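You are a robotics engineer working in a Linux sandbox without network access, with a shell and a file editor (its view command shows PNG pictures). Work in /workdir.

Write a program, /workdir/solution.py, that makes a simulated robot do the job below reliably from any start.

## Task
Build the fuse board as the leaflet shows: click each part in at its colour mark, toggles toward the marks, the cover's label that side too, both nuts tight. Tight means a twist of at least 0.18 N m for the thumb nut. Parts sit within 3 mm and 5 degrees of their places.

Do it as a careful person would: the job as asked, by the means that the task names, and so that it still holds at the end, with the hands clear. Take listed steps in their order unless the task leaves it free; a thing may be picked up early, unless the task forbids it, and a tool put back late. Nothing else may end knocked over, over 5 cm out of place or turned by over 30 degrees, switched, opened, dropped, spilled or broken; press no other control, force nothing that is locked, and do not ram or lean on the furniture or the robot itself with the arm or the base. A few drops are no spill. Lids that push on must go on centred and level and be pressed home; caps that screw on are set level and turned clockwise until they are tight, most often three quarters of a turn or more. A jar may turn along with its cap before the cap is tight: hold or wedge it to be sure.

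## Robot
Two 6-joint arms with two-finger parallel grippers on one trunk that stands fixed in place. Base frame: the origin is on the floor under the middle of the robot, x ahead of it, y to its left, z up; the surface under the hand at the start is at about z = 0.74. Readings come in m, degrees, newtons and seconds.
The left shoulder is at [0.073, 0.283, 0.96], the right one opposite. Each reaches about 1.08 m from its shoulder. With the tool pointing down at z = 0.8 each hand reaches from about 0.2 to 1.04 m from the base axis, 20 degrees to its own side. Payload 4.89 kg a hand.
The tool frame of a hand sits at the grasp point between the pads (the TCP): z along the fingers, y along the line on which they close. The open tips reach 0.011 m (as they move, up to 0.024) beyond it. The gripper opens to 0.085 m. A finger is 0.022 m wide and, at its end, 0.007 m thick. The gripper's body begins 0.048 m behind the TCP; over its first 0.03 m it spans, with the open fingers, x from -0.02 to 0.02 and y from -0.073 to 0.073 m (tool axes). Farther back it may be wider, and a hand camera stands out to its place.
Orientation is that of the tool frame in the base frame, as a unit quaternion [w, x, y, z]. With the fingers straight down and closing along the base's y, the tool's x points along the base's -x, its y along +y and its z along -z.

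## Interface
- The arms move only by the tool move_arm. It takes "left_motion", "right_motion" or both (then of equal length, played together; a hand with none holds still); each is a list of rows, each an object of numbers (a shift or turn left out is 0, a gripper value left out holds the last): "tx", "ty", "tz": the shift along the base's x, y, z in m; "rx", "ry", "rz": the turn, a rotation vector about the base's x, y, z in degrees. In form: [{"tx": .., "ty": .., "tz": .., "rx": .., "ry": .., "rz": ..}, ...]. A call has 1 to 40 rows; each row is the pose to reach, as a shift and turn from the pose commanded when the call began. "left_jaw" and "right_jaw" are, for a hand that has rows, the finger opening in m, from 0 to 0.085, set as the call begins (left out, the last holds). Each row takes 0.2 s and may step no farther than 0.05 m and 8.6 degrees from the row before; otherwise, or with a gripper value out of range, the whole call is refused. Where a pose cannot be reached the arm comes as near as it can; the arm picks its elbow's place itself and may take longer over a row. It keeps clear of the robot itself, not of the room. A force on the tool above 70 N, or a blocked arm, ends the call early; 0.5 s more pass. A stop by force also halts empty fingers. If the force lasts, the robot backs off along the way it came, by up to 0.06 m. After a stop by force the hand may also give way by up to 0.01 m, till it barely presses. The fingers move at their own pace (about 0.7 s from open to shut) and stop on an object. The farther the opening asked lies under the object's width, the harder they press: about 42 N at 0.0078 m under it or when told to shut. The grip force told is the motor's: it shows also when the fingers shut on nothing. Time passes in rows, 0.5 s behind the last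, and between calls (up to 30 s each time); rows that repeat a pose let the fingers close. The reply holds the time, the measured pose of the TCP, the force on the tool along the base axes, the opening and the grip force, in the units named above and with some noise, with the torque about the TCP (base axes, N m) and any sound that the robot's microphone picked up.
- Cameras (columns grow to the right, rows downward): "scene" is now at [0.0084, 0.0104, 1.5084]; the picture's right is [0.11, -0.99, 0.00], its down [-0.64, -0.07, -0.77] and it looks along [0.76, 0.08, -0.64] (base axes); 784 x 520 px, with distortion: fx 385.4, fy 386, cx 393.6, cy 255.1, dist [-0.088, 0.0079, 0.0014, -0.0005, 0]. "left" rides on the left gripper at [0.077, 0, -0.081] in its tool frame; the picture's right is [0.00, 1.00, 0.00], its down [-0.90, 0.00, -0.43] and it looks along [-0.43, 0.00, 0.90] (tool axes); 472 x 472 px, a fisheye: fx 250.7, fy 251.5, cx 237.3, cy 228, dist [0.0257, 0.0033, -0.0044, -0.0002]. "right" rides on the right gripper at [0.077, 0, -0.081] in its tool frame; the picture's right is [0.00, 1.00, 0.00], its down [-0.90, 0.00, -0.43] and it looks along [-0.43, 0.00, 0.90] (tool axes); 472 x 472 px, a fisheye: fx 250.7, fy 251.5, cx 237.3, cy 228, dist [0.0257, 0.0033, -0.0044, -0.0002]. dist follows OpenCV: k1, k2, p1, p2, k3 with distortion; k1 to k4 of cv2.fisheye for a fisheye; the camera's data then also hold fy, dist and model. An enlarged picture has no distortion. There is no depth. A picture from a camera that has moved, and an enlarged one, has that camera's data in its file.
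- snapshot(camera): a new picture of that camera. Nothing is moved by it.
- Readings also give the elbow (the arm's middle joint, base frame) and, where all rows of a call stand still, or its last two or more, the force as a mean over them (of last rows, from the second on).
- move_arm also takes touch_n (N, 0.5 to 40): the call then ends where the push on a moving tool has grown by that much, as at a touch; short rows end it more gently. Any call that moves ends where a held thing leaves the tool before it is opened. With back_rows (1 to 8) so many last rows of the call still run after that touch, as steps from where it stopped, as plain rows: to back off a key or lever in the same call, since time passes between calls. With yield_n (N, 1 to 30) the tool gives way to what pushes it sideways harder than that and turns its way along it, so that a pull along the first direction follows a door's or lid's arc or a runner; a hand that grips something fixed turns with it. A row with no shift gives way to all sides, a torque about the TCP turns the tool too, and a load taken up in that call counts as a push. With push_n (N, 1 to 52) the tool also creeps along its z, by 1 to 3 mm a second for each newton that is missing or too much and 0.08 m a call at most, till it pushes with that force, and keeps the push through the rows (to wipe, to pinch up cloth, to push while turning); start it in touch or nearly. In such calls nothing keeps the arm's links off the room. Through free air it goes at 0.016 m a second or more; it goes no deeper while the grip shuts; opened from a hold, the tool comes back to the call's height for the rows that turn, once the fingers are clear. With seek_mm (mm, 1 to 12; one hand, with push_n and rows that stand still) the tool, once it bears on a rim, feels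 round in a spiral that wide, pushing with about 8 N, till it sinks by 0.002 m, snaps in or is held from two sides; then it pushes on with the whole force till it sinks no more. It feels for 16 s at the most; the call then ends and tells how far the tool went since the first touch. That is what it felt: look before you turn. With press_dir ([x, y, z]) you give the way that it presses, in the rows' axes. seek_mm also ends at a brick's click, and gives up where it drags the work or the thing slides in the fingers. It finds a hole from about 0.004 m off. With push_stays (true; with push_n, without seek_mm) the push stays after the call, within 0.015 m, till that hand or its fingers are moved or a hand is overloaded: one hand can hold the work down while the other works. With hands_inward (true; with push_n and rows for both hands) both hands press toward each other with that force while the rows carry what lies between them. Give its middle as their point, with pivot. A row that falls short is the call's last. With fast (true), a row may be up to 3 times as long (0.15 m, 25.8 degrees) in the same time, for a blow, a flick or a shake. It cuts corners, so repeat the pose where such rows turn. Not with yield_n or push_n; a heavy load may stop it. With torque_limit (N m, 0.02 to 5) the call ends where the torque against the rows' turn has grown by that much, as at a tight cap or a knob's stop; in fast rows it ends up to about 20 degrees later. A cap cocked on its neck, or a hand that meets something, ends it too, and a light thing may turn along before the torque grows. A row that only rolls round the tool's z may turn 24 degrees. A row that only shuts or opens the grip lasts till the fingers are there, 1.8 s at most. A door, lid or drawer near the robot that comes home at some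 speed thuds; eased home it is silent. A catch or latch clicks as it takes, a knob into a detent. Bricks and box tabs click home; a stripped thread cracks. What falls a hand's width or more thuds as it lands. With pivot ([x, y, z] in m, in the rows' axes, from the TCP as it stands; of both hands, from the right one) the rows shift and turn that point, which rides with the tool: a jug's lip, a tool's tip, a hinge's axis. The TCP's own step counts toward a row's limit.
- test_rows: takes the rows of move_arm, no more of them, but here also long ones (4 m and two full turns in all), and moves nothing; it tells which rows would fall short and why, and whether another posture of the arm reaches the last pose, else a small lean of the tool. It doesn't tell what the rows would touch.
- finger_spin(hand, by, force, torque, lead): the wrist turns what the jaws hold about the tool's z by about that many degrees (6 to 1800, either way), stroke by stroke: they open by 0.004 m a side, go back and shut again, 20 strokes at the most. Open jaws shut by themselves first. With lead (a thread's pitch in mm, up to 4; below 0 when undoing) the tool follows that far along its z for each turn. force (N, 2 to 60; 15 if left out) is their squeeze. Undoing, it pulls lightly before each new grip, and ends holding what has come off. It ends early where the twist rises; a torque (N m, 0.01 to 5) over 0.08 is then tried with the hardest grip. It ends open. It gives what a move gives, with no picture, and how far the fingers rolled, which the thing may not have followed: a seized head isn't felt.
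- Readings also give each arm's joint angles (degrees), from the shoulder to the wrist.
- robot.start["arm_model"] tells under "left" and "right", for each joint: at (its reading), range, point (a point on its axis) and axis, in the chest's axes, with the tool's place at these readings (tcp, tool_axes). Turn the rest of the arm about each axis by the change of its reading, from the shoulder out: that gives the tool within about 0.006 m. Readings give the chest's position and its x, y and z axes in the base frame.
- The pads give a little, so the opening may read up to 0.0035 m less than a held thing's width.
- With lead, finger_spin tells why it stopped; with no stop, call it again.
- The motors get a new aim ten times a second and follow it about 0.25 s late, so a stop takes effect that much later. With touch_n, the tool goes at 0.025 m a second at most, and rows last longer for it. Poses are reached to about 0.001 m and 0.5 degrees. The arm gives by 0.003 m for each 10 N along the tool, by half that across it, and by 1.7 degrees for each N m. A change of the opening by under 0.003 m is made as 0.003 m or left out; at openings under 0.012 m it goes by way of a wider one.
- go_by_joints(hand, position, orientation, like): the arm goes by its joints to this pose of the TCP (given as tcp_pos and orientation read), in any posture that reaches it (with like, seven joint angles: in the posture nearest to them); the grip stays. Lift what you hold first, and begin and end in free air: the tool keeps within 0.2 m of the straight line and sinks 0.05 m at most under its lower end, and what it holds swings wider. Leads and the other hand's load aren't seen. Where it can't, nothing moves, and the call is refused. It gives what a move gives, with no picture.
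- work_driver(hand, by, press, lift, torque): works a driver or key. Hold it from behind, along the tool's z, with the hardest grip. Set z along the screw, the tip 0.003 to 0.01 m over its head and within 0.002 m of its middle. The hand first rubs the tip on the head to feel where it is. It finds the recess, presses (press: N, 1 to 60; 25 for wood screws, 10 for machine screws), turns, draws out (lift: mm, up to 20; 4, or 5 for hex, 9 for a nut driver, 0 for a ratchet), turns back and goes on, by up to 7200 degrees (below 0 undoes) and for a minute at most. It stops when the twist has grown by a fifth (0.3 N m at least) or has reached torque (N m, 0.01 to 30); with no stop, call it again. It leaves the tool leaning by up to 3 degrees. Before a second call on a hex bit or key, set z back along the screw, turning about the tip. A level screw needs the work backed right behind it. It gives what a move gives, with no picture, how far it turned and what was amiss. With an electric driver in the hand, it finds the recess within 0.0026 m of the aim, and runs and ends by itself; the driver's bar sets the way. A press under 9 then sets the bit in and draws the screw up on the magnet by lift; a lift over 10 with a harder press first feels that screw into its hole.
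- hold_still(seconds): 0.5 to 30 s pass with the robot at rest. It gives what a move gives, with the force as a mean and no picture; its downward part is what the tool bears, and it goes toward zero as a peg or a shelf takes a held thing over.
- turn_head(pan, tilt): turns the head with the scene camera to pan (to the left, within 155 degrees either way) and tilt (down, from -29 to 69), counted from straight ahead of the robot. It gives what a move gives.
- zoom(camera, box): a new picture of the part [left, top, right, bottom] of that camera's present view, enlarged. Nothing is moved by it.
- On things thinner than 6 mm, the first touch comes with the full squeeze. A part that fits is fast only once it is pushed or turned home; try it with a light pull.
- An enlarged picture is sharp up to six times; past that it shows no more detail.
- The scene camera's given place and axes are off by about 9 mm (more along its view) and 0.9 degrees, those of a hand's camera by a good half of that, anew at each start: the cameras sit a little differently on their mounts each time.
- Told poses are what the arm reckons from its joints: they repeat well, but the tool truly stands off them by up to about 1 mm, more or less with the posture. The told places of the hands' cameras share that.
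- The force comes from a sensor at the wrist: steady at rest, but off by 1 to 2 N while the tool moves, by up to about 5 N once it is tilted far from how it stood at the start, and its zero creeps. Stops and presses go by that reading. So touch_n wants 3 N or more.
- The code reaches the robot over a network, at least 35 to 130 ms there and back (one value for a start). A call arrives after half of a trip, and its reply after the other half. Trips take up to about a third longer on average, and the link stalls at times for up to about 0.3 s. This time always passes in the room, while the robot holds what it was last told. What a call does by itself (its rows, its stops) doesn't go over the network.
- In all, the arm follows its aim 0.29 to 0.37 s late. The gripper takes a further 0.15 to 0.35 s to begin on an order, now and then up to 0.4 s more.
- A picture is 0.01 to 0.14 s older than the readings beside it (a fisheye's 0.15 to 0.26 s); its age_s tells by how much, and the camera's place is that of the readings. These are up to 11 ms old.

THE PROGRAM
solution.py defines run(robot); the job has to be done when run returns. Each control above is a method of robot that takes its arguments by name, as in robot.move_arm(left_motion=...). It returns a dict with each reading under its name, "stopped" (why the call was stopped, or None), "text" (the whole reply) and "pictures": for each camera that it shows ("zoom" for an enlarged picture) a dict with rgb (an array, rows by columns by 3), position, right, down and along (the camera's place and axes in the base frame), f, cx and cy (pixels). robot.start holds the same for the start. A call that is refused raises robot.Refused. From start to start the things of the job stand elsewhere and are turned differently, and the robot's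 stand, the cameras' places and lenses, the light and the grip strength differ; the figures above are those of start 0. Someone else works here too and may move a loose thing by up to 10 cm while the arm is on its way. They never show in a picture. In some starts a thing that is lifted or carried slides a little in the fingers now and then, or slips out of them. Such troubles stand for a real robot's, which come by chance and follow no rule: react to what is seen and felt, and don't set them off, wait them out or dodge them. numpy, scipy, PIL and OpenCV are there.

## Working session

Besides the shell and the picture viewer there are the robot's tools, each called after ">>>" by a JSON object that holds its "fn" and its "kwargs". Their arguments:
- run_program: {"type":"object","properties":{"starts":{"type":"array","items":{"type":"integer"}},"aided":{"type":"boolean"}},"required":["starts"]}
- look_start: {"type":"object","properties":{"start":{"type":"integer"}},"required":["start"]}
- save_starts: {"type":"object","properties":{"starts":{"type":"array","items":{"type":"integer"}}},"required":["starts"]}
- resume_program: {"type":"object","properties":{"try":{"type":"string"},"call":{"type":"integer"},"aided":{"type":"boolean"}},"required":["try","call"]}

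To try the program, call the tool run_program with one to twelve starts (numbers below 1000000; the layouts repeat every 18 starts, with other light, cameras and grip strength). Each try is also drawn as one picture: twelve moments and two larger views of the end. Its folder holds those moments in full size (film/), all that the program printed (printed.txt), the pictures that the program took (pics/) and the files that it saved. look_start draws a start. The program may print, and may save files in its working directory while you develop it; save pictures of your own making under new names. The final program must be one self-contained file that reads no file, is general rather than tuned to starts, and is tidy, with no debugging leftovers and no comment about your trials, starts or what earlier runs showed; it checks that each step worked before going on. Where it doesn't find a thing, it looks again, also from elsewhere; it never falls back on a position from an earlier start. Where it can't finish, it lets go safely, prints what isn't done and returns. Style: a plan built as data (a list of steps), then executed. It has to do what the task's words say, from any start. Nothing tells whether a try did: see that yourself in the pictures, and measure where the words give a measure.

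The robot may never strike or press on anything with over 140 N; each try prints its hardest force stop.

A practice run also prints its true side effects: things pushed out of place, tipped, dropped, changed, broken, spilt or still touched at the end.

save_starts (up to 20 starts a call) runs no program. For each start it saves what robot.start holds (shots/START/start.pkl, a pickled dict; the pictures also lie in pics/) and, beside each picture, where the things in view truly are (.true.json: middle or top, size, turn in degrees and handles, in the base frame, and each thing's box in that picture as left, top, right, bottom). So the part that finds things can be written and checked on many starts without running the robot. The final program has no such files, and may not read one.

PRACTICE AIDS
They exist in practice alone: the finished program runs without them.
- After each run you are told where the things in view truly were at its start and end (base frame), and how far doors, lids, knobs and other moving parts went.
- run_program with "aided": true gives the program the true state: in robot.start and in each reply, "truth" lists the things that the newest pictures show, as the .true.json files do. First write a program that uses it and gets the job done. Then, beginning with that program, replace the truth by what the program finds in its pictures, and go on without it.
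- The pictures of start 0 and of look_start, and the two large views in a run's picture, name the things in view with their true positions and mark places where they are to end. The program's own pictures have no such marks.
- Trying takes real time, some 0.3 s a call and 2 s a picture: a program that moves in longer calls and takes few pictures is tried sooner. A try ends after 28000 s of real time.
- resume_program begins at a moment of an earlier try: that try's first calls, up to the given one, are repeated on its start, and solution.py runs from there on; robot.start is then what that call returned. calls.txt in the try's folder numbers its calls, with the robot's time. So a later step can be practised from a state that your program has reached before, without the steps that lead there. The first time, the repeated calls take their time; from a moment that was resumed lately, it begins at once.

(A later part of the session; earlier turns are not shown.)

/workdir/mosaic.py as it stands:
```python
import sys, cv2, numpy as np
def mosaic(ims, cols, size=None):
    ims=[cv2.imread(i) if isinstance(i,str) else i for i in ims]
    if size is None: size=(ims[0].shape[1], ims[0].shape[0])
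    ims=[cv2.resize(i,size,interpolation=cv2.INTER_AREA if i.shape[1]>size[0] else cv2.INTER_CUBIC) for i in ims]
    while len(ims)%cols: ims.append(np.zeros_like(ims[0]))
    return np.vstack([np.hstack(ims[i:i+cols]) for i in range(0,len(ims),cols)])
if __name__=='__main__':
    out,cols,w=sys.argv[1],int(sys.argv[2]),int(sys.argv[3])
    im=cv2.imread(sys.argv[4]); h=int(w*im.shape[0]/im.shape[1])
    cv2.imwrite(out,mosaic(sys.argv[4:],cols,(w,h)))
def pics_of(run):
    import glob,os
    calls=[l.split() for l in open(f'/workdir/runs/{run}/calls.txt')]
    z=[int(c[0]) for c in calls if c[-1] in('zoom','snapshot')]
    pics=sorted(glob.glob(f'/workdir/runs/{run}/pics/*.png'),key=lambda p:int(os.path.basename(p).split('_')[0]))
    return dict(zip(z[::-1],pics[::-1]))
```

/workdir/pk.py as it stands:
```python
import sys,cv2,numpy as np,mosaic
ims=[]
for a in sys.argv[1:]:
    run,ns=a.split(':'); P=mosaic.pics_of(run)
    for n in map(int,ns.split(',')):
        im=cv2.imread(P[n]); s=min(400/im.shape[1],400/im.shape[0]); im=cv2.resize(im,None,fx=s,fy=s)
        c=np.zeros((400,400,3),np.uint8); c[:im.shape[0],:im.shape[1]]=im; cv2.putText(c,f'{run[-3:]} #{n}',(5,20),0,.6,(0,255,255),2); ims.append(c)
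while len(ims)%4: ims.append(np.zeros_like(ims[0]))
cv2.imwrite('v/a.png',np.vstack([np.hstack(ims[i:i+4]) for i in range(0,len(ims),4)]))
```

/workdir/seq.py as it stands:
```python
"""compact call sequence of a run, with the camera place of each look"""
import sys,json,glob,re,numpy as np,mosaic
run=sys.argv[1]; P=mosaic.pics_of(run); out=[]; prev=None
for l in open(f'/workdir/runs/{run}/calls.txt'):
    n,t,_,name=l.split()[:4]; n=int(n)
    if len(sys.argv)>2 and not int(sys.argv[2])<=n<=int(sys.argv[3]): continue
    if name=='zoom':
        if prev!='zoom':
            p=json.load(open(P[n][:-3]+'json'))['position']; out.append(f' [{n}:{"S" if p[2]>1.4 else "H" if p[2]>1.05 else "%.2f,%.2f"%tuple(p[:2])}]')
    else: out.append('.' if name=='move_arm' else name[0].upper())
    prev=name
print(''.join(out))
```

>>> {"fn": "run_program", "kwargs": {"starts": [216,204,205,207,208,211]}}

```text
start 216: the program ran to its end; ended at 1551 s after 710 calls; force stops 0; side effects: none; picture: runs/027_start216/film.png
truly, at the start (base frame, m): fuse board cover middle [0.817, 0.399, 0.769], turned -103.0 degrees; main switch middle [0.925, -0.013, 0.758], turned -56.0 degrees; trip switch middle [0.885, -0.409, 0.758], turned 57.0 degrees; yellow breaker middle [0.919, -0.131, 0.749], turned -169.0 degrees; black breaker middle [0.703, -0.459, 0.749], turned -164.0 degrees; black breaker middle [0.55, -0.288, 0.749], turned -144.0 degrees; yellow breaker middle [0.687, -0.257, 0.749], turned -144.0 degrees; green breaker middle [1.028, -0.231, 0.749], turned 89.0 degrees; green breaker middle [0.618, -0.084, 0.749], turned -138.0 degrees; end stop middle [0.586, -0.165, 0.745], turned 130.0 degrees; thumb nut middle [0.599, 0.352, 0.748],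 turned -37.0 degrees; end stop middle [0.586, 0.055, 0.745], turned 107.0 degrees; thumb nut middle [0.582, 0.151, 0.748], turned 35.0 degrees; neutral bar middle [0.912, 0.134, 0.747], turned 145.0 degrees; neutral bar middle [0.73, -0.157, 0.747], turned -134.0 degrees; earth bar middle [0.661, 0.25, 0.747], turned -107.0 degrees
truly, at the end (base frame, m): fuse board cover middle [0.772, 0.052, 0.784], turned -90.0 degrees; main switch middle [0.771, 0.123, 0.784], turned -90.0 degrees; trip switch middle [0.771, 0.087, 0.784], turned -90.0 degrees; yellow breaker middle [0.771, 0.007, 0.784], turned -90.0 degrees; black breaker middle [0.771, 0.043, 0.784], turned -90.0 degrees; black breaker middle [0.771, 0.025, 0.784], turned -90.0 degrees; yellow breaker middle [0.771, 0.061, 0.784], turned -90.0 degrees; green breaker middle [0.771, -0.029, 0.784], turned -90.0 degrees; green breaker middle [0.771, -0.011, 0.784], turned -90.0 degrees; end stop middle [0.771, 0.147, 0.765], turned -90.0 degrees; thumb nut middle [0.77, -0.075, 0.806], turned -169.0 degrees; end stop middle [0.771, -0.044, 0.765], turned 90.0 degrees; thumb nut middle [0.772, 0.179, 0.806], turned -147.0 degrees; neutral bar middle [0.834, 0.051, 0.758], turned 90.0 degrees; neutral bar middle [0.834, 0.127, 0.758], turned 90.0 degrees; earth bar middle [0.834, -0.025, 0.758], turned -90.0 degrees
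fitted: neutral bar
fitted: neutral bar
fitted: earth bar
fitted: main switch
fitted: trip switch
fitted: yellow breaker
fitted: black breaker
fitted: black breaker
fitted: yellow breaker
fitted: green breaker
fitted: green breaker
fitted: end stop
fitted: end stop
fitted: cover
fitted: thumb nut
fitted: thumb nut

start 204: the program ran to its end; ended at 1557 s after 738 calls; force stops 0; side effects: none; picture: runs/027_start204/film.png
truly, at the start (base frame, m): fuse board cover middle [0.844, 0.383, 0.769], turned 29.0 degrees; main switch middle [0.824, -0.231, 0.758], turned 83.0 degrees; trip switch middle [0.723, -0.442, 0.758], turned 77.0 degrees; yellow breaker middle [0.619, -0.403, 0.749], turned 49.0 degrees; black breaker middle [0.955, -0.447, 0.749], turned -99.0 degrees; black breaker middle [0.678, -0.26, 0.749], turned 143.0 degrees; yellow breaker middle [0.835, -0.516, 0.749], turned -94.0 degrees; green breaker middle [0.828, -0.354, 0.749], turned -30.0 degrees; green breaker middle [0.928, -0.148, 0.749], turned -1.0 degrees; end stop middle [0.64, -0.165, 0.745], turned -153.0 degrees; thumb nut middle [0.567, 0.347, 0.748], turned -170.0 degrees; end stop middle [0.575, -0.26, 0.745], turned -121.0 degrees; thumb nut middle [0.743, 0.201, 0.748], turned -81.0 degrees; neutral bar middle [0.603, 0.16, 0.747], turned 42.0 degrees; neutral bar middle [0.579, -0.334, 0.747], turned 140.0 degrees; earth bar middle [0.626, -0.085, 0.747], turned -151.0 degrees
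truly, at the end (base frame, m): fuse board cover middle [0.77, -0.001, 0.784], turned -90.0 degrees; main switch middle [0.77, 0.071, 0.784], turned -90.0 degrees; trip switch middle [0.77, 0.035, 0.784], turned -90.0 degrees; yellow breaker middle [0.771, -0.046, 0.784], turned -90.0 degrees; black breaker middle [0.771, -0.01, 0.784], turned -90.0 degrees; black breaker middle [0.771, -0.027, 0.784], turned -90.0 degrees; yellow breaker middle [0.77, 0.008, 0.784], turned -90.0 degrees; green breaker middle [0.771, -0.064, 0.784], turned -90.0 degrees; green breaker middle [0.771, -0.082, 0.784], turned -90.0 degrees; end stop middle [0.771, -0.096, 0.765], turned 91.0 degrees; thumb nut middle [0.771, -0.127, 0.806], turned 170.0 degrees; end stop middle [0.77, 0.095, 0.765], turned 90.0 degrees; thumb nut middle [0.769, 0.127, 0.806], turned 81.0 degrees; neutral bar middle [0.833, 0.0, 0.758], turned -90.0 degrees; neutral bar middle [0.833, 0.076, 0.758], turned 91.0 degrees; earth bar middle [0.834, -0.076, 0.758], turned -90.0 degrees
neutral bar: the neutral bar is not where it was
fitted: neutral bar
fitted: neutral bar
fitted: earth bar
fitted: main switch
fitted: trip switch
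fitted: yellow breaker
fitted: black breaker
fitted: black breaker
fitted: yellow breaker
fitted: green breaker
fitted: green breaker
fitted: end stop
fitted: end stop
fitted: cover
fitted: thumb nut
fitted: thumb nut

start 205: the program ran to its end; ended at 1729 s after 862 calls; force stops 0; side effects: none; picture: runs/027_start205/film.png
truly, at the start (base frame, m): fuse board cover middle [0.766, 0.38, 0.769], turned 97.0 degrees; main switch middle [0.788, -0.384, 0.758], turned 66.0 degrees; trip switch middle [0.601, -0.553, 0.758], turned -86.0 degrees; yellow breaker middle [1.005, -0.316, 0.749], turned 149.0 degrees; black breaker middle [0.756, -0.263, 0.749], turned -177.0 degrees; black breaker middle [0.68, -0.236, 0.749], turned 96.0 degrees; yellow breaker middle [0.607, -0.407, 0.749], turned 163.0 degrees; green breaker middle [0.859, -0.24, 0.749], turned 162.0 degrees; green breaker middle [0.566, -0.12, 0.749], turned -151.0 degrees; end stop middle [0.578, -0.251, 0.745], turned 18.0 degrees; thumb nut middle [0.637, 0.192, 0.748], turned 43.0 degrees; end stop middle [0.749, -0.498, 0.745], turned 87.0 degrees; thumb nut middle [0.615, 0.095, 0.748], turned 151.0 degrees; neutral bar middle [0.638, 0.013, 0.747], turned 73.0 degrees; neutral bar middle [0.656, -0.111, 0.747], turned 89.0 degrees; earth bar middle [0.863, 0.169, 0.747], turned -60.0 degrees
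truly, at the end (base frame, m): fuse board cover middle [0.771, -0.05, 0.784], turned -90.0 degrees; main switch middle [0.77, 0.023, 0.784], turned -90.0 degrees; trip switch middle [0.77, -0.014, 0.784], turned -90.0 degrees; yellow breaker middle [0.771, -0.041, 0.784], turned -90.0 degrees; black breaker middle [0.771, -0.059, 0.784], turned -90.0 degrees; black breaker middle [0.771, -0.077, 0.784], turned -90.0 degrees; yellow breaker middle [0.77, -0.095, 0.784], turned -90.0 degrees; green breaker middle [0.771, -0.113, 0.784], turned -90.0 degrees; green breaker middle [0.771, -0.131, 0.784], turned -90.0 degrees; end stop middle [0.77, -0.145, 0.765], turned -90.0 degrees; thumb nut middle [0.77, 0.077, 0.806], turned -111.0 degrees; end stop middle [0.77, 0.045, 0.765], turned -90.0 degrees; thumb nut middle [0.77, -0.177, 0.806], turned 22.0 degrees; neutral bar middle [0.833, -0.05, 0.758], turned 90.0 degrees; neutral bar middle [0.833, 0.026, 0.758], turned 90.0 degrees; earth bar middle [0.833, -0.126, 0.758], turned -90.0 degrees
fitted: neutral bar
fitted: neutral bar
earth bar: the right hand did not arrive (stopped in row 2 (right hand): the held thing left the tool; the commanded pose is now the measured one)
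fitted: earth bar
main switch: the right hand did not arrive (stopped in row 4 (right hand): the held thing left the tool; the commanded pose is now the measured one)
fitted: main switch
fitted: trip switch
fitted: yellow breaker
fitted: black breaker
fitted: black breaker
fitted: yellow breaker
fitted: green breaker
fitted: green breaker
end stop: the fingers did not close on it
fitted: end stop
fitted: end stop
fitted: cover
fitted: thumb nut
fitted: thumb nut

start 207: the program ran to its end; ended at 1883 s after 969 calls; force stops 0; side effects: none; picture: runs/027_start207/film.png
truly, at the start (base frame, m): fuse board cover middle [0.886, 0.286, 0.769], turned -7.0 degrees; main switch middle [0.924, -0.01, 0.758], turned -28.0 degrees; trip switch middle [0.754, -0.641, 0.758], turned 94.0 degrees; yellow breaker middle [0.912, -0.413, 0.749], turned -175.0 degrees; black breaker middle [0.797, -0.422, 0.749], turned -45.0 degrees; black breaker middle [0.611, -0.255, 0.749], turned -133.0 degrees; yellow breaker middle [0.934, -0.523, 0.749], turned -106.0 degrees; green breaker middle [0.663, -0.396, 0.749], turned -151.0 degrees; green breaker middle [0.567, -0.386, 0.749], turned -63.0 degrees; end stop middle [0.725, -0.302, 0.745], turned 81.0 degrees; thumb nut middle [0.642, 0.258, 0.748], turned -117.0 degrees; end stop middle [0.94, -0.315, 0.745], turned -18.0 degrees; thumb nut middle [0.834, 0.084, 0.748], turned -88.0 degrees; neutral bar middle [0.775, 0.139, 0.747], turned 26.0 degrees; neutral bar middle [0.592, -0.01, 0.747], turned -112.0 degrees; earth bar middle [0.586, -0.102, 0.747], turned 103.0 degrees
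truly, at the end (base frame, m): fuse board cover middle [0.771, -0.095, 0.784], turned -90.0 degrees; main switch middle [0.771, -0.024, 0.784], turned -90.0 degrees; trip switch middle [0.77, -0.059, 0.784], turned -90.0 degrees; yellow breaker middle [0.771, -0.14, 0.784], turned -90.0 degrees; black breaker middle [0.771, -0.104, 0.784], turned -90.0 degrees; black breaker middle [0.771, -0.122, 0.784], turned -90.0 degrees; yellow breaker middle [0.771, -0.086, 0.784], turned -90.0 degrees; green breaker middle [0.77, -0.158, 0.784], turned -90.0 degrees; green breaker middle [0.77, -0.176, 0.784], turned -90.0 degrees; end stop middle [0.77, -0.19, 0.765], turned -90.0 degrees; thumb nut middle [0.77, -0.222, 0.806], turned 135.0 degrees; end stop middle [0.771, 0.001, 0.765], turned 90.0 degrees; thumb nut middle [0.771, 0.032, 0.806], turned 91.0 degrees; neutral bar middle [0.833, -0.095, 0.758], turned 90.0 degrees; neutral bar middle [0.834, -0.019, 0.758], turned 90.0 degrees; earth bar middle [0.833, -0.171, 0.758], turned 90.0 degrees
neutral bar: the right hand did not arrive (stopped in row 6 (right hand): the held thing left the tool; the commanded pose is now the measured one)
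fitted: neutral bar
neutral bar: the right hand did not arrive (stopped in row 3 (right hand): the force on the tool changed by as much as was asked; the commanded pose now lies on the row's line, as far along as the tool got)
fitted: neutral bar
fitted: earth bar
main switch: the main switch is not where it was
fitted: main switch
fitted: trip switch
yellow breaker: the right hand did not arrive (stopped in row 4 (right hand): the held thing left the tool; the commanded pose is now the measured one)
fitted: yellow breaker
fitted: black breaker
fitted: black breaker
fitted: yellow breaker
fitted: green breaker
fitted: green breaker
fitted: end stop
fitted: end stop
fitted: cover
fitted: thumb nut
fitted: thumb nut

start 208: the program ran to its end; ended at 1552 s after 784 calls; force stops 0; side effects: none; picture: runs/027_start208/film.png
truly, at the start (base frame, m): fuse board cover middle [0.631, 0.27, 0.769], turned -104.0 degrees; main switch middle [0.719, -0.313, 0.758], turned 157.0 degrees; trip switch middle [0.597, -0.475, 0.758], turned 132.0 degrees; yellow breaker middle [0.666, -0.505, 0.749], turned -170.0 degrees; black breaker middle [0.743, -0.604, 0.749], turned 77.0 degrees; black breaker middle [0.809, -0.499, 0.749], turned 14.0 degrees; yellow breaker middle [0.578, -0.299, 0.775], turned 106.0 degrees; green breaker middle [0.473, -0.558, 0.749], turned -107.0 degrees; green breaker middle [0.482, -0.408, 0.749], turned -145.0 degrees; end stop middle [0.458, -0.1, 0.745], turned 73.0 degrees; thumb nut middle [0.471, 0.114, 0.748], turned 180.0 degrees; end stop middle [0.405, -0.423, 0.745], turned 164.0 degrees; thumb nut middle [0.45, -0.031, 0.748], turned -1.0 degrees; neutral bar middle [0.487, -0.249, 0.747], turned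 108.0 degrees; neutral bar middle [0.483, 0.048, 0.747], turned 31.0 degrees; earth bar middle [0.417, -0.263, 0.747], turned 176.0 degrees
truly, at the end (base frame, m): fuse board cover middle [0.619, -0.1, 0.784], turned -90.0 degrees; main switch middle [0.619, -0.028, 0.784], turned -90.0 degrees; trip switch middle [0.619, -0.064, 0.784], turned -89.0 degrees; yellow breaker middle [0.62, -0.145, 0.784], turned -90.0 degrees; black breaker middle [0.619, -0.109, 0.784], turned -90.0 degrees; black breaker middle [0.62, -0.127, 0.784], turned -90.0 degrees; yellow breaker middle [0.619, -0.091, 0.784], turned -90.0 degrees; green breaker middle [0.62, -0.163, 0.784], turned -90.0 degrees; green breaker middle [0.62, -0.181, 0.784], turned -90.0 degrees; end stop middle [0.619, -0.005, 0.765], turned 91.0 degrees; thumb nut middle [0.62, -0.227, 0.806], turned 37.0 degrees; end stop middle [0.62, -0.195, 0.765], turned 90.0 degrees; thumb nut middle [0.619, 0.027, 0.806], turned -132.0 degrees; neutral bar middle [0.682, -0.1, 0.758], turned 90.0 degrees; neutral bar middle [0.682, -0.024, 0.758], turned -90.0 degrees; earth bar middle [0.683, -0.176, 0.758], turned 90.0 degrees
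fitted: neutral bar
fitted: neutral bar
fitted: earth bar
fitted: main switch
fitted: trip switch
fitted: yellow breaker
fitted: black breaker
fitted: black breaker
fitted: yellow breaker
fitted: green breaker
green breaker: the right hand did not arrive (stopped in row 2 (right hand): the held thing left the tool; the commanded pose is now the measured one)
fitted: green breaker
fitted: end stop
end stop: the right hand did not arrive (stopped in row 3 (right hand): the force on the tool changed by as much as was asked; the commanded pose now lies on the row's line, as far along as the tool got)
fitted: end stop
fitted: cover
fitted: thumb nut
fitted: thumb nut

start 211: the program ran to its end; ended at 1448 s after 700 calls; force stops 0; side effects: none; picture: runs/027_start211/film.png
truly, at the start (base frame, m): fuse board cover middle [0.68, 0.385, 0.769], turned -148.0 degrees; main switch middle [0.903, -0.205, 0.758], turned 4.0 degrees; trip switch middle [0.647, -0.364, 0.758], turned 176.0 degrees; yellow breaker middle [0.903, -0.359, 0.749], turned -127.0 degrees; black breaker middle [0.777, -0.341, 0.749], turned -136.0 degrees; black breaker middle [0.543, -0.325, 0.749], turned -13.0 degrees; yellow breaker middle [0.498, -0.197, 0.749], turned -85.0 degrees; green breaker middle [0.792, -0.449, 0.749], turned 94.0 degrees; green breaker middle [0.721, -0.233, 0.749], turned 103.0 degrees; end stop middle [0.518, 0.017, 0.745], turned 59.0 degrees; thumb nut middle [0.474, 0.293, 0.748], turned 71.0 degrees; end stop middle [0.667, -0.473, 0.745], turned 105.0 degrees; thumb nut middle [0.477, 0.227, 0.748], turned 23.0 degrees; neutral bar middle [0.486, -0.06, 0.747], turned -88.0 degrees; neutral bar middle [0.467, -0.318, 0.747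], turned -87.0 degrees; earth bar middle [0.493, 0.152, 0.747], turned 124.0 degrees
truly, at the end (base frame, m): fuse board cover middle [0.671, 0.0, 0.784], turned -89.0 degrees; main switch middle [0.671, 0.072, 0.784], turned -89.0 degrees; trip switch middle [0.671, 0.037, 0.784], turned -89.0 degrees; yellow breaker middle [0.671, 0.009, 0.784], turned -90.0 degrees; black breaker middle [0.671, -0.009, 0.784], turned -90.0 degrees; black breaker middle [0.672, -0.027, 0.784], turned -90.0 degrees; yellow breaker middle [0.672, -0.045, 0.784], turned -90.0 degrees; green breaker middle [0.672, -0.063, 0.784], turned -90.0 degrees; green breaker middle [0.672, -0.081, 0.784], turned -90.0 degrees; end stop middle [0.671, -0.095, 0.765], turned 90.0 degrees; thumb nut middle [0.671, -0.127, 0.806], turned -84.0 degrees; thumb nut middle [0.67, 0.127, 0.806], turned -84.0 degrees; neutral bar middle [0.734, 0.001, 0.758], turned -90.0 degrees; earth bar middle [0.734, -0.075, 0.758], turned 90.0 degrees
fitted: neutral bar
fitted: neutral bar
fitted: earth bar
fitted: main switch
fitted: trip switch
fitted: yellow breaker
fitted: black breaker
fitted: black breaker
fitted: yellow breaker
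fitted: green breaker
fitted: green breaker
fitted: end stop
fitted: end stop
fitted: cover
fitted: thumb nut
fitted: thumb nut
```

```bash
cd /workdir && cmp solution.py sol_027.py && cmp solution.py runs/027_start211/solution.py && echo same && python3 seq.py 027_start211 540 700 | cut -c1-900
```

```text
same
. [541:0.67,-0.16]. [543:0.64,-0.36]..... [549:0.65,-0.24]..... [555:0.52,-0.24]..... [561:0.67,0.19]. [567:0.67,0.20]........ [576:0.67,0.19].. [579:0.58,0.12]...... [586:0.54,-0.18]...... [593:0.54,-0.32]..... [599:0.67,-0.19]. [605:0.67,-0.19]........ [614:0.67,-0.19].. [617:0.61,0.34]..... [626:0.67,-0.08]. [635:0.67,-0.08]........ [647:0.67,-0.08].. [653:0.41,0.20]. [655:0.40,0.21]..... [661:0.63,0.19]. [667:0.63,0.20]...FFFF. [676:0.61,0.18]. [678:0.41,0.26]. [680:0.41,0.25]..... [686:0.67,-0.05]. [690:0.67,-0.05]...FFFF. [699:0.65,-0.06].
```

View /workdir/runs/027_start211/film.png

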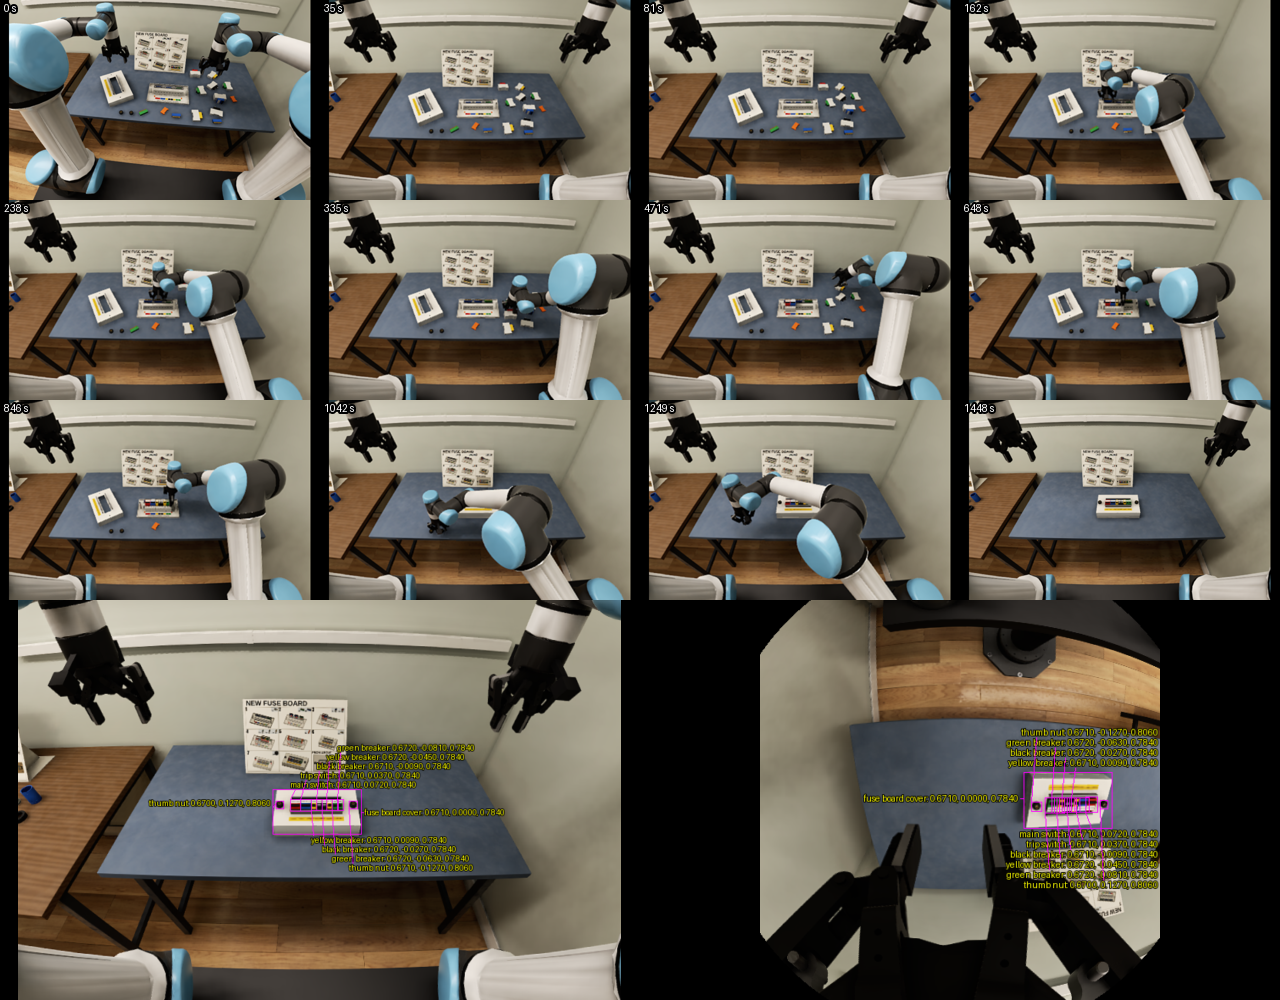

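```bash
cd /workdir && python3 - <<'E'
import mosaic
P=mosaic.pics_of('027_start211'); print([n for n in sorted(P) if 560<=n<=650])
E
python3 pk.py 027_start211:562,563,564,565,576,600,601,614
```

```text
[561, 562, 563, 564, 565, 567, 576, 579, 586, 593, 599, 600, 601, 602, 603, 605, 614, 617, 618, 619, 620, 626, 627, 628, 629, 630, 631, 632, 633, 635, 636, 637, 638, 647, 648, 649, 650]
```

View /workdir/v/a.png

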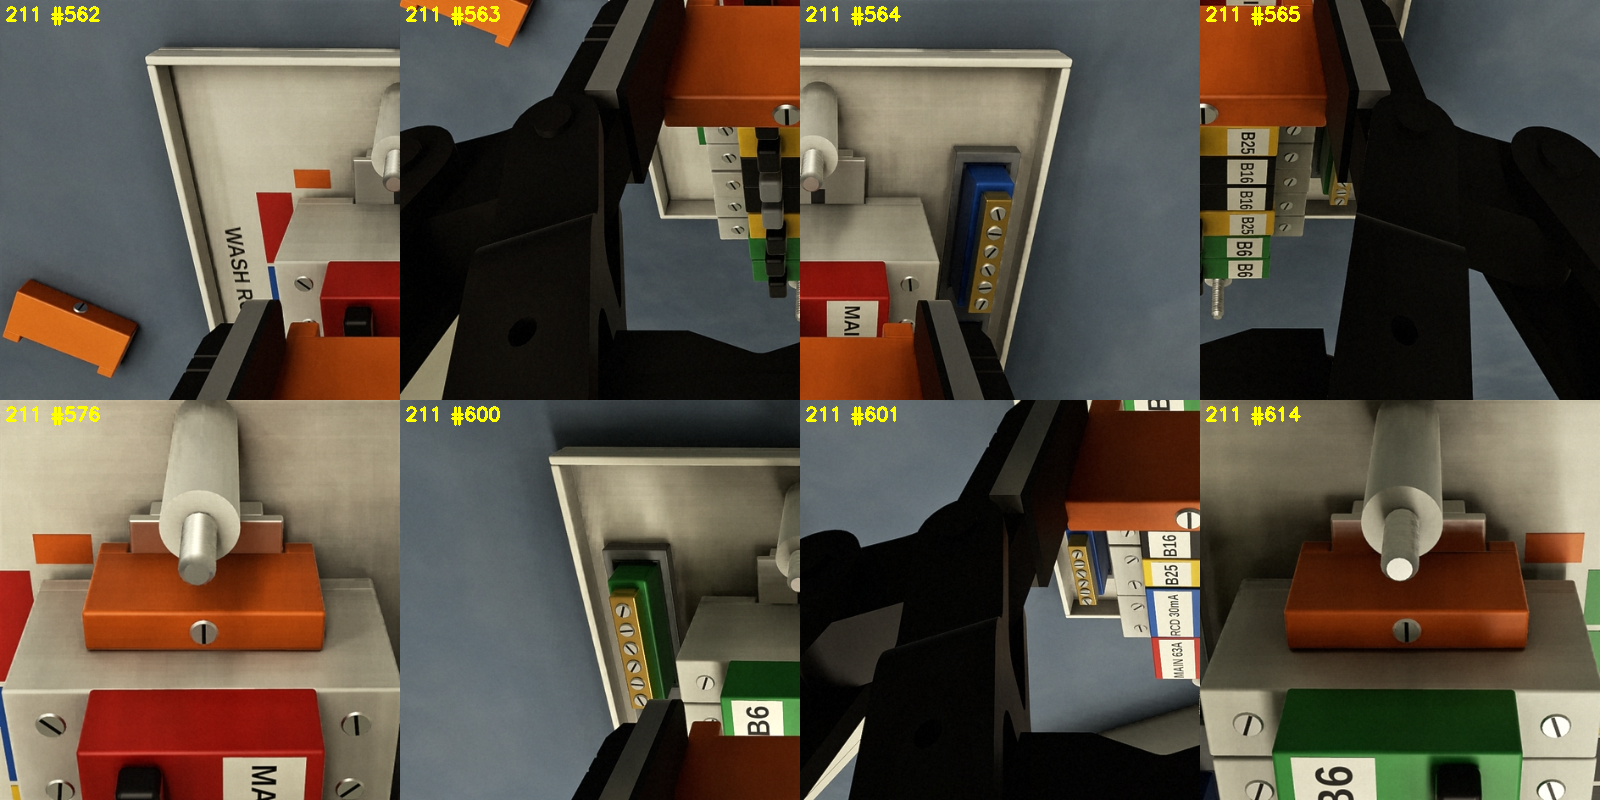

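>>> {"fn": "run_program", "kwargs": {"starts": [213,215,221,224,227,232]}}

```text
start 213: the program ran to its end; ended at 1582 s after 792 calls; force stops 0; side effects: none; picture: runs/028_start213/film.png
truly, at the start (base frame, m): fuse board cover middle [0.613, 0.27, 0.769], turned -97.0 degrees; main switch middle [0.777, 0.011, 0.758], turned -148.0 degrees; trip switch middle [0.479, -0.581, 0.758], turned 95.0 degrees; yellow breaker middle [0.683, -0.367, 0.749], turned -97.0 degrees; black breaker middle [0.676, -0.499, 0.749], turned 125.0 degrees; black breaker middle [0.539, -0.282, 0.749], turned 85.0 degrees; yellow breaker middle [0.558, -0.38, 0.749], turned 63.0 degrees; green breaker middle [0.768, -0.254, 0.749], turned 21.0 degrees; green breaker middle [0.827, -0.566, 0.749], turned 4.0 degrees; end stop middle [0.45, -0.385, 0.745], turned 163.0 degrees; thumb nut middle [0.429, 0.197, 0.748], turned -148.0 degrees; end stop middle [0.477, -0.083, 0.745], turned -119.0 degrees; thumb nut middle [0.476, -0.007, 0.748], turned -86.0 degrees; neutral bar middle [0.462, 0.305, 0.747], turned 106.0 degrees; neutral bar middle [0.694, -0.449, 0.747], turned 161.0 degrees; earth bar middle [0.445, -0.201, 0.747], turned -121.0 degrees
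truly, at the end (base frame, m): fuse board cover middle [0.621, -0.097, 0.784], turned -89.0 degrees; main switch middle [0.62, -0.025, 0.784], turned -89.0 degrees; trip switch middle [0.62, -0.061, 0.784], turned -89.0 degrees; yellow breaker middle [0.621, -0.087, 0.784], turned -89.0 degrees; black breaker middle [0.621, -0.105, 0.784], turned -89.0 degrees; black breaker middle [0.621, -0.123, 0.784], turned -89.0 degrees; yellow breaker middle [0.621, -0.141, 0.784], turned -89.0 degrees; green breaker middle [0.622, -0.177, 0.784], turned -89.0 degrees; green breaker middle [0.621, -0.159, 0.784], turned -89.0 degrees; end stop middle [0.621, -0.191, 0.765], turned 91.0 degrees; thumb nut middle [0.621, -0.223, 0.806], turned -23.0 degrees; end stop middle [0.619, -0.001, 0.765], turned -89.0 degrees; thumb nut middle [0.619, 0.031, 0.806], turned 140.0 degrees; neutral bar middle [0.683, -0.096, 0.758], turned 91.0 degrees; neutral bar middle [0.682, -0.02, 0.758], turned -89.0 degrees; earth bar middle [0.684, -0.172, 0.758], turned -89.0 degrees
fitted: neutral bar
fitted: neutral bar
fitted: earth bar
fitted: main switch
trip switch: the trip switch is not where it was
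fitted: trip switch
fitted: yellow breaker
fitted: black breaker
fitted: black breaker
fitted: yellow breaker
fitted: green breaker
fitted: green breaker
fitted: end stop
fitted: end stop
cover: the left hand did not arrive (stopped in row 4 (left hand): the held thing left the tool; the commanded pose is now the measured one)
fitted: cover
fitted: thumb nut
fitted: thumb nut

start 215: the program ran to its end; ended at 1435 s after 680 calls; force stops 0; side effects: none; picture: runs/028_start215/film.png
truly, at the start (base frame, m): fuse board cover middle [0.819, 0.276, 0.769], turned -88.0 degrees; main switch middle [0.601, -0.268, 0.758], turned 113.0 degrees; trip switch middle [0.649, -0.432, 0.758], turned 26.0 degrees; yellow breaker middle [0.889, -0.208, 0.749], turned 179.0 degrees; black breaker middle [0.613, -0.353, 0.749], turned 99.0 degrees; black breaker middle [0.643, -0.534, 0.749], turned 116.0 degrees; yellow breaker middle [0.803, -0.283, 0.749], turned -33.0 degrees; green breaker middle [0.741, -0.363, 0.749], turned -111.0 degrees; green breaker middle [0.927, -0.362, 0.749], turned -63.0 degrees; end stop middle [0.753, -0.561, 0.745], turned 39.0 degrees; thumb nut middle [0.671, 0.131, 0.748], turned -95.0 degrees; end stop middle [0.899, -0.456, 0.745], turned -170.0 degrees; thumb nut middle [0.592, 0.021, 0.748], turned 137.0 degrees; neutral bar middle [0.587, 0.31, 0.747], turned -38.0 degrees; neutral bar middle [0.592, -0.056, 0.747], turned -114.0 degrees; earth bar middle [0.562, -0.172, 0.747], turned -70.0 degrees
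truly, at the end (base frame, m): fuse board cover middle [0.72, -0.05, 0.784], turned -90.0 degrees; main switch middle [0.72, 0.021, 0.784], turned -90.0 degrees; trip switch middle [0.72, -0.015, 0.784], turned -90.0 degrees; yellow breaker middle [0.721, -0.095, 0.784], turned -90.0 degrees; black breaker middle [0.72, -0.077, 0.784], turned -90.0 degrees; black breaker middle [0.72, -0.059, 0.784], turned -90.0 degrees; yellow breaker middle [0.72, -0.041, 0.784], turned -90.0 degrees; green breaker middle [0.721, -0.113, 0.784], turned -90.0 degrees; green breaker middle [0.721, -0.131, 0.784], turned -90.0 degrees; end stop middle [0.72, 0.045, 0.765], turned -90.0 degrees; thumb nut middle [0.72, -0.177, 0.806], turned 50.0 degrees; end stop middle [0.72, -0.145, 0.765], turned 90.0 degrees; thumb nut middle [0.719, 0.077, 0.806], turned 1.0 degrees; neutral bar middle [0.783, 0.026, 0.758], turned -90.0 degrees; neutral bar middle [0.783, -0.05, 0.758], turned -89.0 degrees; earth bar middle [0.783, -0.126, 0.758], turned 90.0 degrees
fitted: neutral bar
fitted: neutral bar
fitted: earth bar
fitted: main switch
fitted: trip switch
fitted: yellow breaker
fitted: black breaker
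fitted: black breaker
fitted: yellow breaker
fitted: green breaker
fitted: green breaker
fitted: end stop
fitted: end stop
fitted: cover
fitted: thumb nut
fitted: thumb nut

start 221: the program ran to its end; ended at 1636 s after 804 calls; force stops 0; side effects: none; picture: runs/028_start221/film.png
truly, at the start (base frame, m): fuse board cover middle [0.842, 0.262, 0.769], turned -94.0 degrees; main switch middle [0.923, -0.083, 0.758], turned -173.0 degrees; trip switch middle [0.938, -0.521, 0.758], turned -9.0 degrees; yellow breaker middle [0.727, -0.501, 0.749], turned -103.0 degrees; black breaker middle [0.647, -0.251, 0.749], turned -178.0 degrees; black breaker middle [0.927, -0.188, 0.749], turned -44.0 degrees; yellow breaker middle [0.717, -0.365, 0.749], turned -62.0 degrees; green breaker middle [0.855, -0.38, 0.749], turned 126.0 degrees; green breaker middle [0.609, -0.394, 0.749], turned -123.0 degrees; end stop middle [0.827, -0.281, 0.745], turned 53.0 degrees; thumb nut middle [0.687, 0.236, 0.748], turned -112.0 degrees; end stop middle [0.942, -0.287, 0.745], turned -70.0 degrees; thumb nut middle [0.638, 0.061, 0.748], turned 56.0 degrees; neutral bar middle [0.614, -0.146, 0.747], turned 162.0 degrees; neutral bar middle [0.531, 0.071, 0.747], turned -139.0 degrees; earth bar middle [0.601, -0.035, 0.747], turned 57.0 degrees
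truly, at the end (base frame, m): fuse board cover middle [0.769, -0.049, 0.784], turned -90.0 degrees; main switch middle [0.769, 0.022, 0.784], turned -90.0 degrees; trip switch middle [0.769, -0.014, 0.784], turned -90.0 degrees; yellow breaker middle [0.769, -0.041, 0.784], turned -90.0 degrees; black breaker middle [0.769, -0.059, 0.784], turned -90.0 degrees; black breaker middle [0.769, -0.077, 0.784], turned -90.0 degrees; yellow breaker middle [0.769, -0.095, 0.784], turned -90.0 degrees; green breaker middle [0.769, -0.113, 0.784], turned -90.0 degrees; green breaker middle [0.769, -0.131, 0.784], turned -90.0 degrees; end stop middle [0.769, 0.045, 0.765], turned 90.0 degrees; thumb nut middle [0.769, -0.177, 0.806], turned 76.0 degrees; end stop middle [0.769, -0.145, 0.765], turned 90.0 degrees; thumb nut middle [0.769, 0.077, 0.806], turned -66.0 degrees; neutral bar middle [0.832, 0.026, 0.758], turned 90.0 degrees; neutral bar middle [0.832, -0.05, 0.758], turned -90.0 degrees; earth bar middle [0.832, -0.126, 0.758], turned -90.0 degrees
neutral bar: the fingers did not close on it
fitted: neutral bar
fitted: neutral bar
earth bar: the right hand did not arrive (stopped in row 4 (right hand): the held thing left the tool; the commanded pose is now the measured one)
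fitted: earth bar
fitted: main switch
fitted: trip switch
fitted: yellow breaker
fitted: black breaker
fitted: black breaker
fitted: yellow breaker
fitted: green breaker
fitted: green breaker
fitted: end stop
fitted: end stop
fitted: cover
fitted: thumb nut
fitted: thumb nut

start 224: the program ran to its end; ended at 1498 s after 754 calls; force stops 1, the hardest at 70 N; side effects: none; picture: runs/028_start224/film.png
truly, at the start (base frame, m): fuse board cover middle [0.792, 0.369, 0.769], turned -82.0 degrees; main switch middle [0.908, -0.027, 0.758], turned -22.0 degrees; trip switch middle [0.933, -0.342, 0.758], turned -167.0 degrees; yellow breaker middle [0.855, -0.304, 0.749], turned 1.0 degrees; black breaker middle [0.777, -0.36, 0.749], turned -155.0 degrees; black breaker middle [0.767, -0.224, 0.749], turned -4.0 degrees; yellow breaker middle [0.595, -0.255, 0.749], turned -94.0 degrees; green breaker middle [0.912, -0.205, 0.749], turned -49.0 degrees; green breaker middle [0.769, -0.478, 0.749], turned 99.0 degrees; end stop middle [0.65, -0.462, 0.745], turned -164.0 degrees; thumb nut middle [0.623, 0.302, 0.748], turned -115.0 degrees; end stop middle [0.578, -0.159, 0.745], turned -77.0 degrees; thumb nut middle [0.651, 0.175, 0.748], turned 152.0 degrees; neutral bar middle [0.585, 0.151, 0.747], turned 137.0 degrees; neutral bar middle [0.579, 0.007, 0.747], turned -9.0 degrees; earth bar middle [0.629, -0.095, 0.747], turned -81.0 degrees
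truly, at the end (base frame, m): fuse board cover middle [0.771, 0.001, 0.784], turned -90.0 degrees; main switch middle [0.77, 0.074, 0.784], turned -90.0 degrees; trip switch middle [0.77, 0.038, 0.784], turned -90.0 degrees; yellow breaker middle [0.771, -0.044, 0.784], turned -90.0 degrees; black breaker middle [0.771, -0.008, 0.784], turned -90.0 degrees; black breaker middle [0.771, -0.026, 0.784], turned -90.0 degrees; yellow breaker middle [0.77, 0.01, 0.784], turned -90.0 degrees; green breaker middle [0.771, -0.08, 0.784], turned -90.0 degrees; green breaker middle [0.771, -0.062, 0.784], turned -90.0 degrees; end stop middle [0.77, 0.096, 0.765], turned 90.0 degrees; thumb nut middle [0.771, -0.126, 0.806], turned -166.0 degrees; end stop middle [0.771, -0.094, 0.765], turned 90.0 degrees; thumb nut middle [0.77, 0.128, 0.806], turned -77.0 degrees; neutral bar middle [0.833, 0.077, 0.758], turned 91.0 degrees; neutral bar middle [0.833, 0.001, 0.758], turned 90.0 degrees; earth bar middle [0.833, -0.075, 0.758], turned 90.0 degrees
fitted: neutral bar
fitted: neutral bar
fitted: earth bar
main switch: the right hand did not arrive (stopped in row 6 (right hand): the held thing left the tool; the commanded pose is now the measured one)
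fitted: main switch
fitted: trip switch
fitted: yellow breaker
fitted: black breaker
fitted: black breaker
fitted: yellow breaker
fitted: green breaker
fitted: green breaker
fitted: end stop
fitted: end stop
fitted: cover
fitted: thumb nut
fitted: thumb nut

start 227: the program ran to its end; ended at 1663 s after 902 calls; force stops 0; side effects: none; picture: runs/028_start227/film.png
truly, at the start (base frame, m): fuse board cover middle [0.69, 0.219, 0.769], turned -92.0 degrees; main switch middle [0.784, -0.118, 0.758], turned -71.0 degrees; trip switch middle [0.474, -0.444, 0.758], turned 152.0 degrees; yellow breaker middle [0.788, -0.385, 0.749], turned 174.0 degrees; black breaker middle [0.785, -0.514, 0.749], turned -131.0 degrees; black breaker middle [0.781, -0.244, 0.749], turned 125.0 degrees; yellow breaker middle [0.664, -0.328, 0.749], turned 89.0 degrees; green breaker middle [0.449, -0.566, 0.749], turned -8.0 degrees; green breaker middle [0.599, -0.592, 0.749], turned 157.0 degrees; end stop middle [0.488, -0.297, 0.745], turned -39.0 degrees; thumb nut middle [0.521, 0.167, 0.748], turned -168.0 degrees; end stop middle [0.585, -0.447, 0.745], turned 162.0 degrees; thumb nut middle [0.449, 0.171, 0.748], turned -24.0 degrees; neutral bar middle [0.473, -0.19, 0.747], turned 132.0 degrees; neutral bar middle [0.451, -0.075, 0.747], turned 159.0 degrees; earth bar middle [0.473, 0.007, 0.747], turned -110.0 degrees
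truly, at the end (base frame, m): fuse board cover middle [0.618, -0.101, 0.784], turned -90.0 degrees; main switch middle [0.618, -0.029, 0.784], turned -90.0 degrees; trip switch middle [0.619, -0.065, 0.784], turned -90.0 degrees; yellow breaker middle [0.619, -0.146, 0.784], turned -90.0 degrees; black breaker middle [0.619, -0.11, 0.784], turned -90.0 degrees; black breaker middle [0.619, -0.128, 0.784], turned -90.0 degrees; yellow breaker middle [0.619, -0.092, 0.784], turned -90.0 degrees; green breaker middle [0.619, -0.182, 0.784], turned -90.0 degrees; green breaker middle [0.619, -0.164, 0.784], turned -90.0 degrees; end stop middle [0.619, -0.196, 0.765], turned -90.0 degrees; thumb nut middle [0.618, 0.026, 0.806], turned 69.0 degrees; end stop middle [0.618, -0.006, 0.765], turned -90.0 degrees; thumb nut middle [0.619, -0.228, 0.806], turned 179.0 degrees; neutral bar middle [0.681, -0.025, 0.758], turned 91.0 degrees; neutral bar middle [0.682, -0.101, 0.758], turned 90.0 degrees; earth bar middle [0.682, -0.177, 0.758], turned 90.0 degrees
fitted: neutral bar
fitted: neutral bar
earth bar: the fingers did not close on it
fitted: earth bar
fitted: main switch
fitted: trip switch
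yellow breaker: the right hand did not arrive (stopped in row 4 (right hand): the held thing left the tool; the commanded pose is now the measured one)
fitted: yellow breaker
fitted: black breaker
fitted: black breaker
fitted: yellow breaker
fitted: green breaker
green breaker: the right hand did not arrive (stopped in row 4 (right hand): the held thing left the tool; the commanded pose is now the measured one)
fitted: green breaker
end stop: the right hand did not arrive (stopped in row 4 (right hand): the held thing left the tool; the commanded pose is now the measured one)
fitted: end stop
fitted: end stop
fitted: cover
fitted: thumb nut
fitted: thumb nut

start 232: the program ran to its end; ended at 3582 s after 2178 calls; force stops 0; side effects: none; picture: runs/028_start232/film.png
truly, at the start (base frame, m): fuse board cover middle [0.728, 0.457, 0.769], turned -82.0 degrees; main switch middle [0.745, -0.117, 0.758], turned -148.0 degrees; trip switch middle [0.537, -0.301, 0.758], turned 82.0 degrees; yellow breaker middle [0.832, -0.255, 0.749], turned -168.0 degrees; black breaker middle [0.532, -0.406, 0.749], turned 128.0 degrees; black breaker middle [0.615, -0.217, 0.749], turned 147.0 degrees; yellow breaker middle [0.639, -0.368, 0.749], turned -10.0 degrees; green breaker middle [0.822, -0.065, 0.749], turned -174.0 degrees; green breaker middle [0.717, -0.233, 0.749], turned -46.0 degrees; end stop middle [0.691, -0.334, 0.745], turned -126.0 degrees; thumb nut middle [0.581, 0.413, 0.748], turned 38.0 degrees; end stop middle [0.791, -0.418, 0.745], turned 76.0 degrees; thumb nut middle [0.543, 0.33, 0.748], turned -168.0 degrees; neutral bar middle [0.496, 0.02, 0.747], turned -102.0 degrees; neutral bar middle [0.616, -0.128, 0.747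], turned -180.0 degrees; earth bar middle [0.528, -0.117, 0.747], turned -164.0 degrees
truly, at the end (base frame, m): fuse board cover middle [0.671, 0.101, 0.784], turned -90.0 degrees; main switch middle [0.671, 0.174, 0.784], turned -90.0 degrees; trip switch middle [0.671, 0.138, 0.784], turned -90.0 degrees; yellow breaker middle [0.672, 0.056, 0.784], turned -90.0 degrees; black breaker middle [0.672, 0.074, 0.784], turned -90.0 degrees; black breaker middle [0.672, 0.092, 0.784], turned -90.0 degrees; yellow breaker middle [0.671, 0.11, 0.784], turned -90.0 degrees; green breaker middle [0.672, 0.02, 0.784], turned -90.0 degrees; green breaker middle [0.672, 0.038, 0.784], turned -90.0 degrees; end stop middle [0.671, 0.196, 0.765], turned -90.0 degrees; thumb nut middle [0.581, 0.413, 0.748], turned 38.0 degrees; end stop middle [0.671, 0.006, 0.765], turned 90.0 degrees; thumb nut middle [0.543, 0.33, 0.748], turned -168.0 degrees; neutral bar middle [0.734, 0.101, 0.758], turned 90.0 degrees; neutral bar middle [0.734, 0.177, 0.758], turned 90.0 degrees; earth bar middle [0.734, 0.025, 0.758], turned 90.0 degrees
fitted: neutral bar
fitted: neutral bar
fitted: earth bar
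fitted: main switch
fitted: trip switch
fitted: yellow breaker
fitted: black breaker
fitted: black breaker
fitted: yellow breaker
fitted: green breaker
fitted: green breaker
fitted: end stop
fitted: end stop
fitted: cover
thumb nut: the thumb nut is not where it was
thumb nut: the left hand did not arrive (out of reach)
thumb nut: the left hand did not arrive (out of reach)
thumb nut: the left hand did not arrive (out of reach)
thumb nut: the left hand did not arrive (out of reach)
thumb nut: the left hand did not arrive (out of reach)
thumb nut: the left hand did not arrive (out of reach)
thumb nut: the left hand did not arrive (out of reach)
thumb nut: the left hand did not arrive (out of reach)
thumb nut: the left hand did not arrive (out of reach)
stopped: GiveUp('the thumb nut could not be fitted')
not done: thumb nut, thumb nut
```

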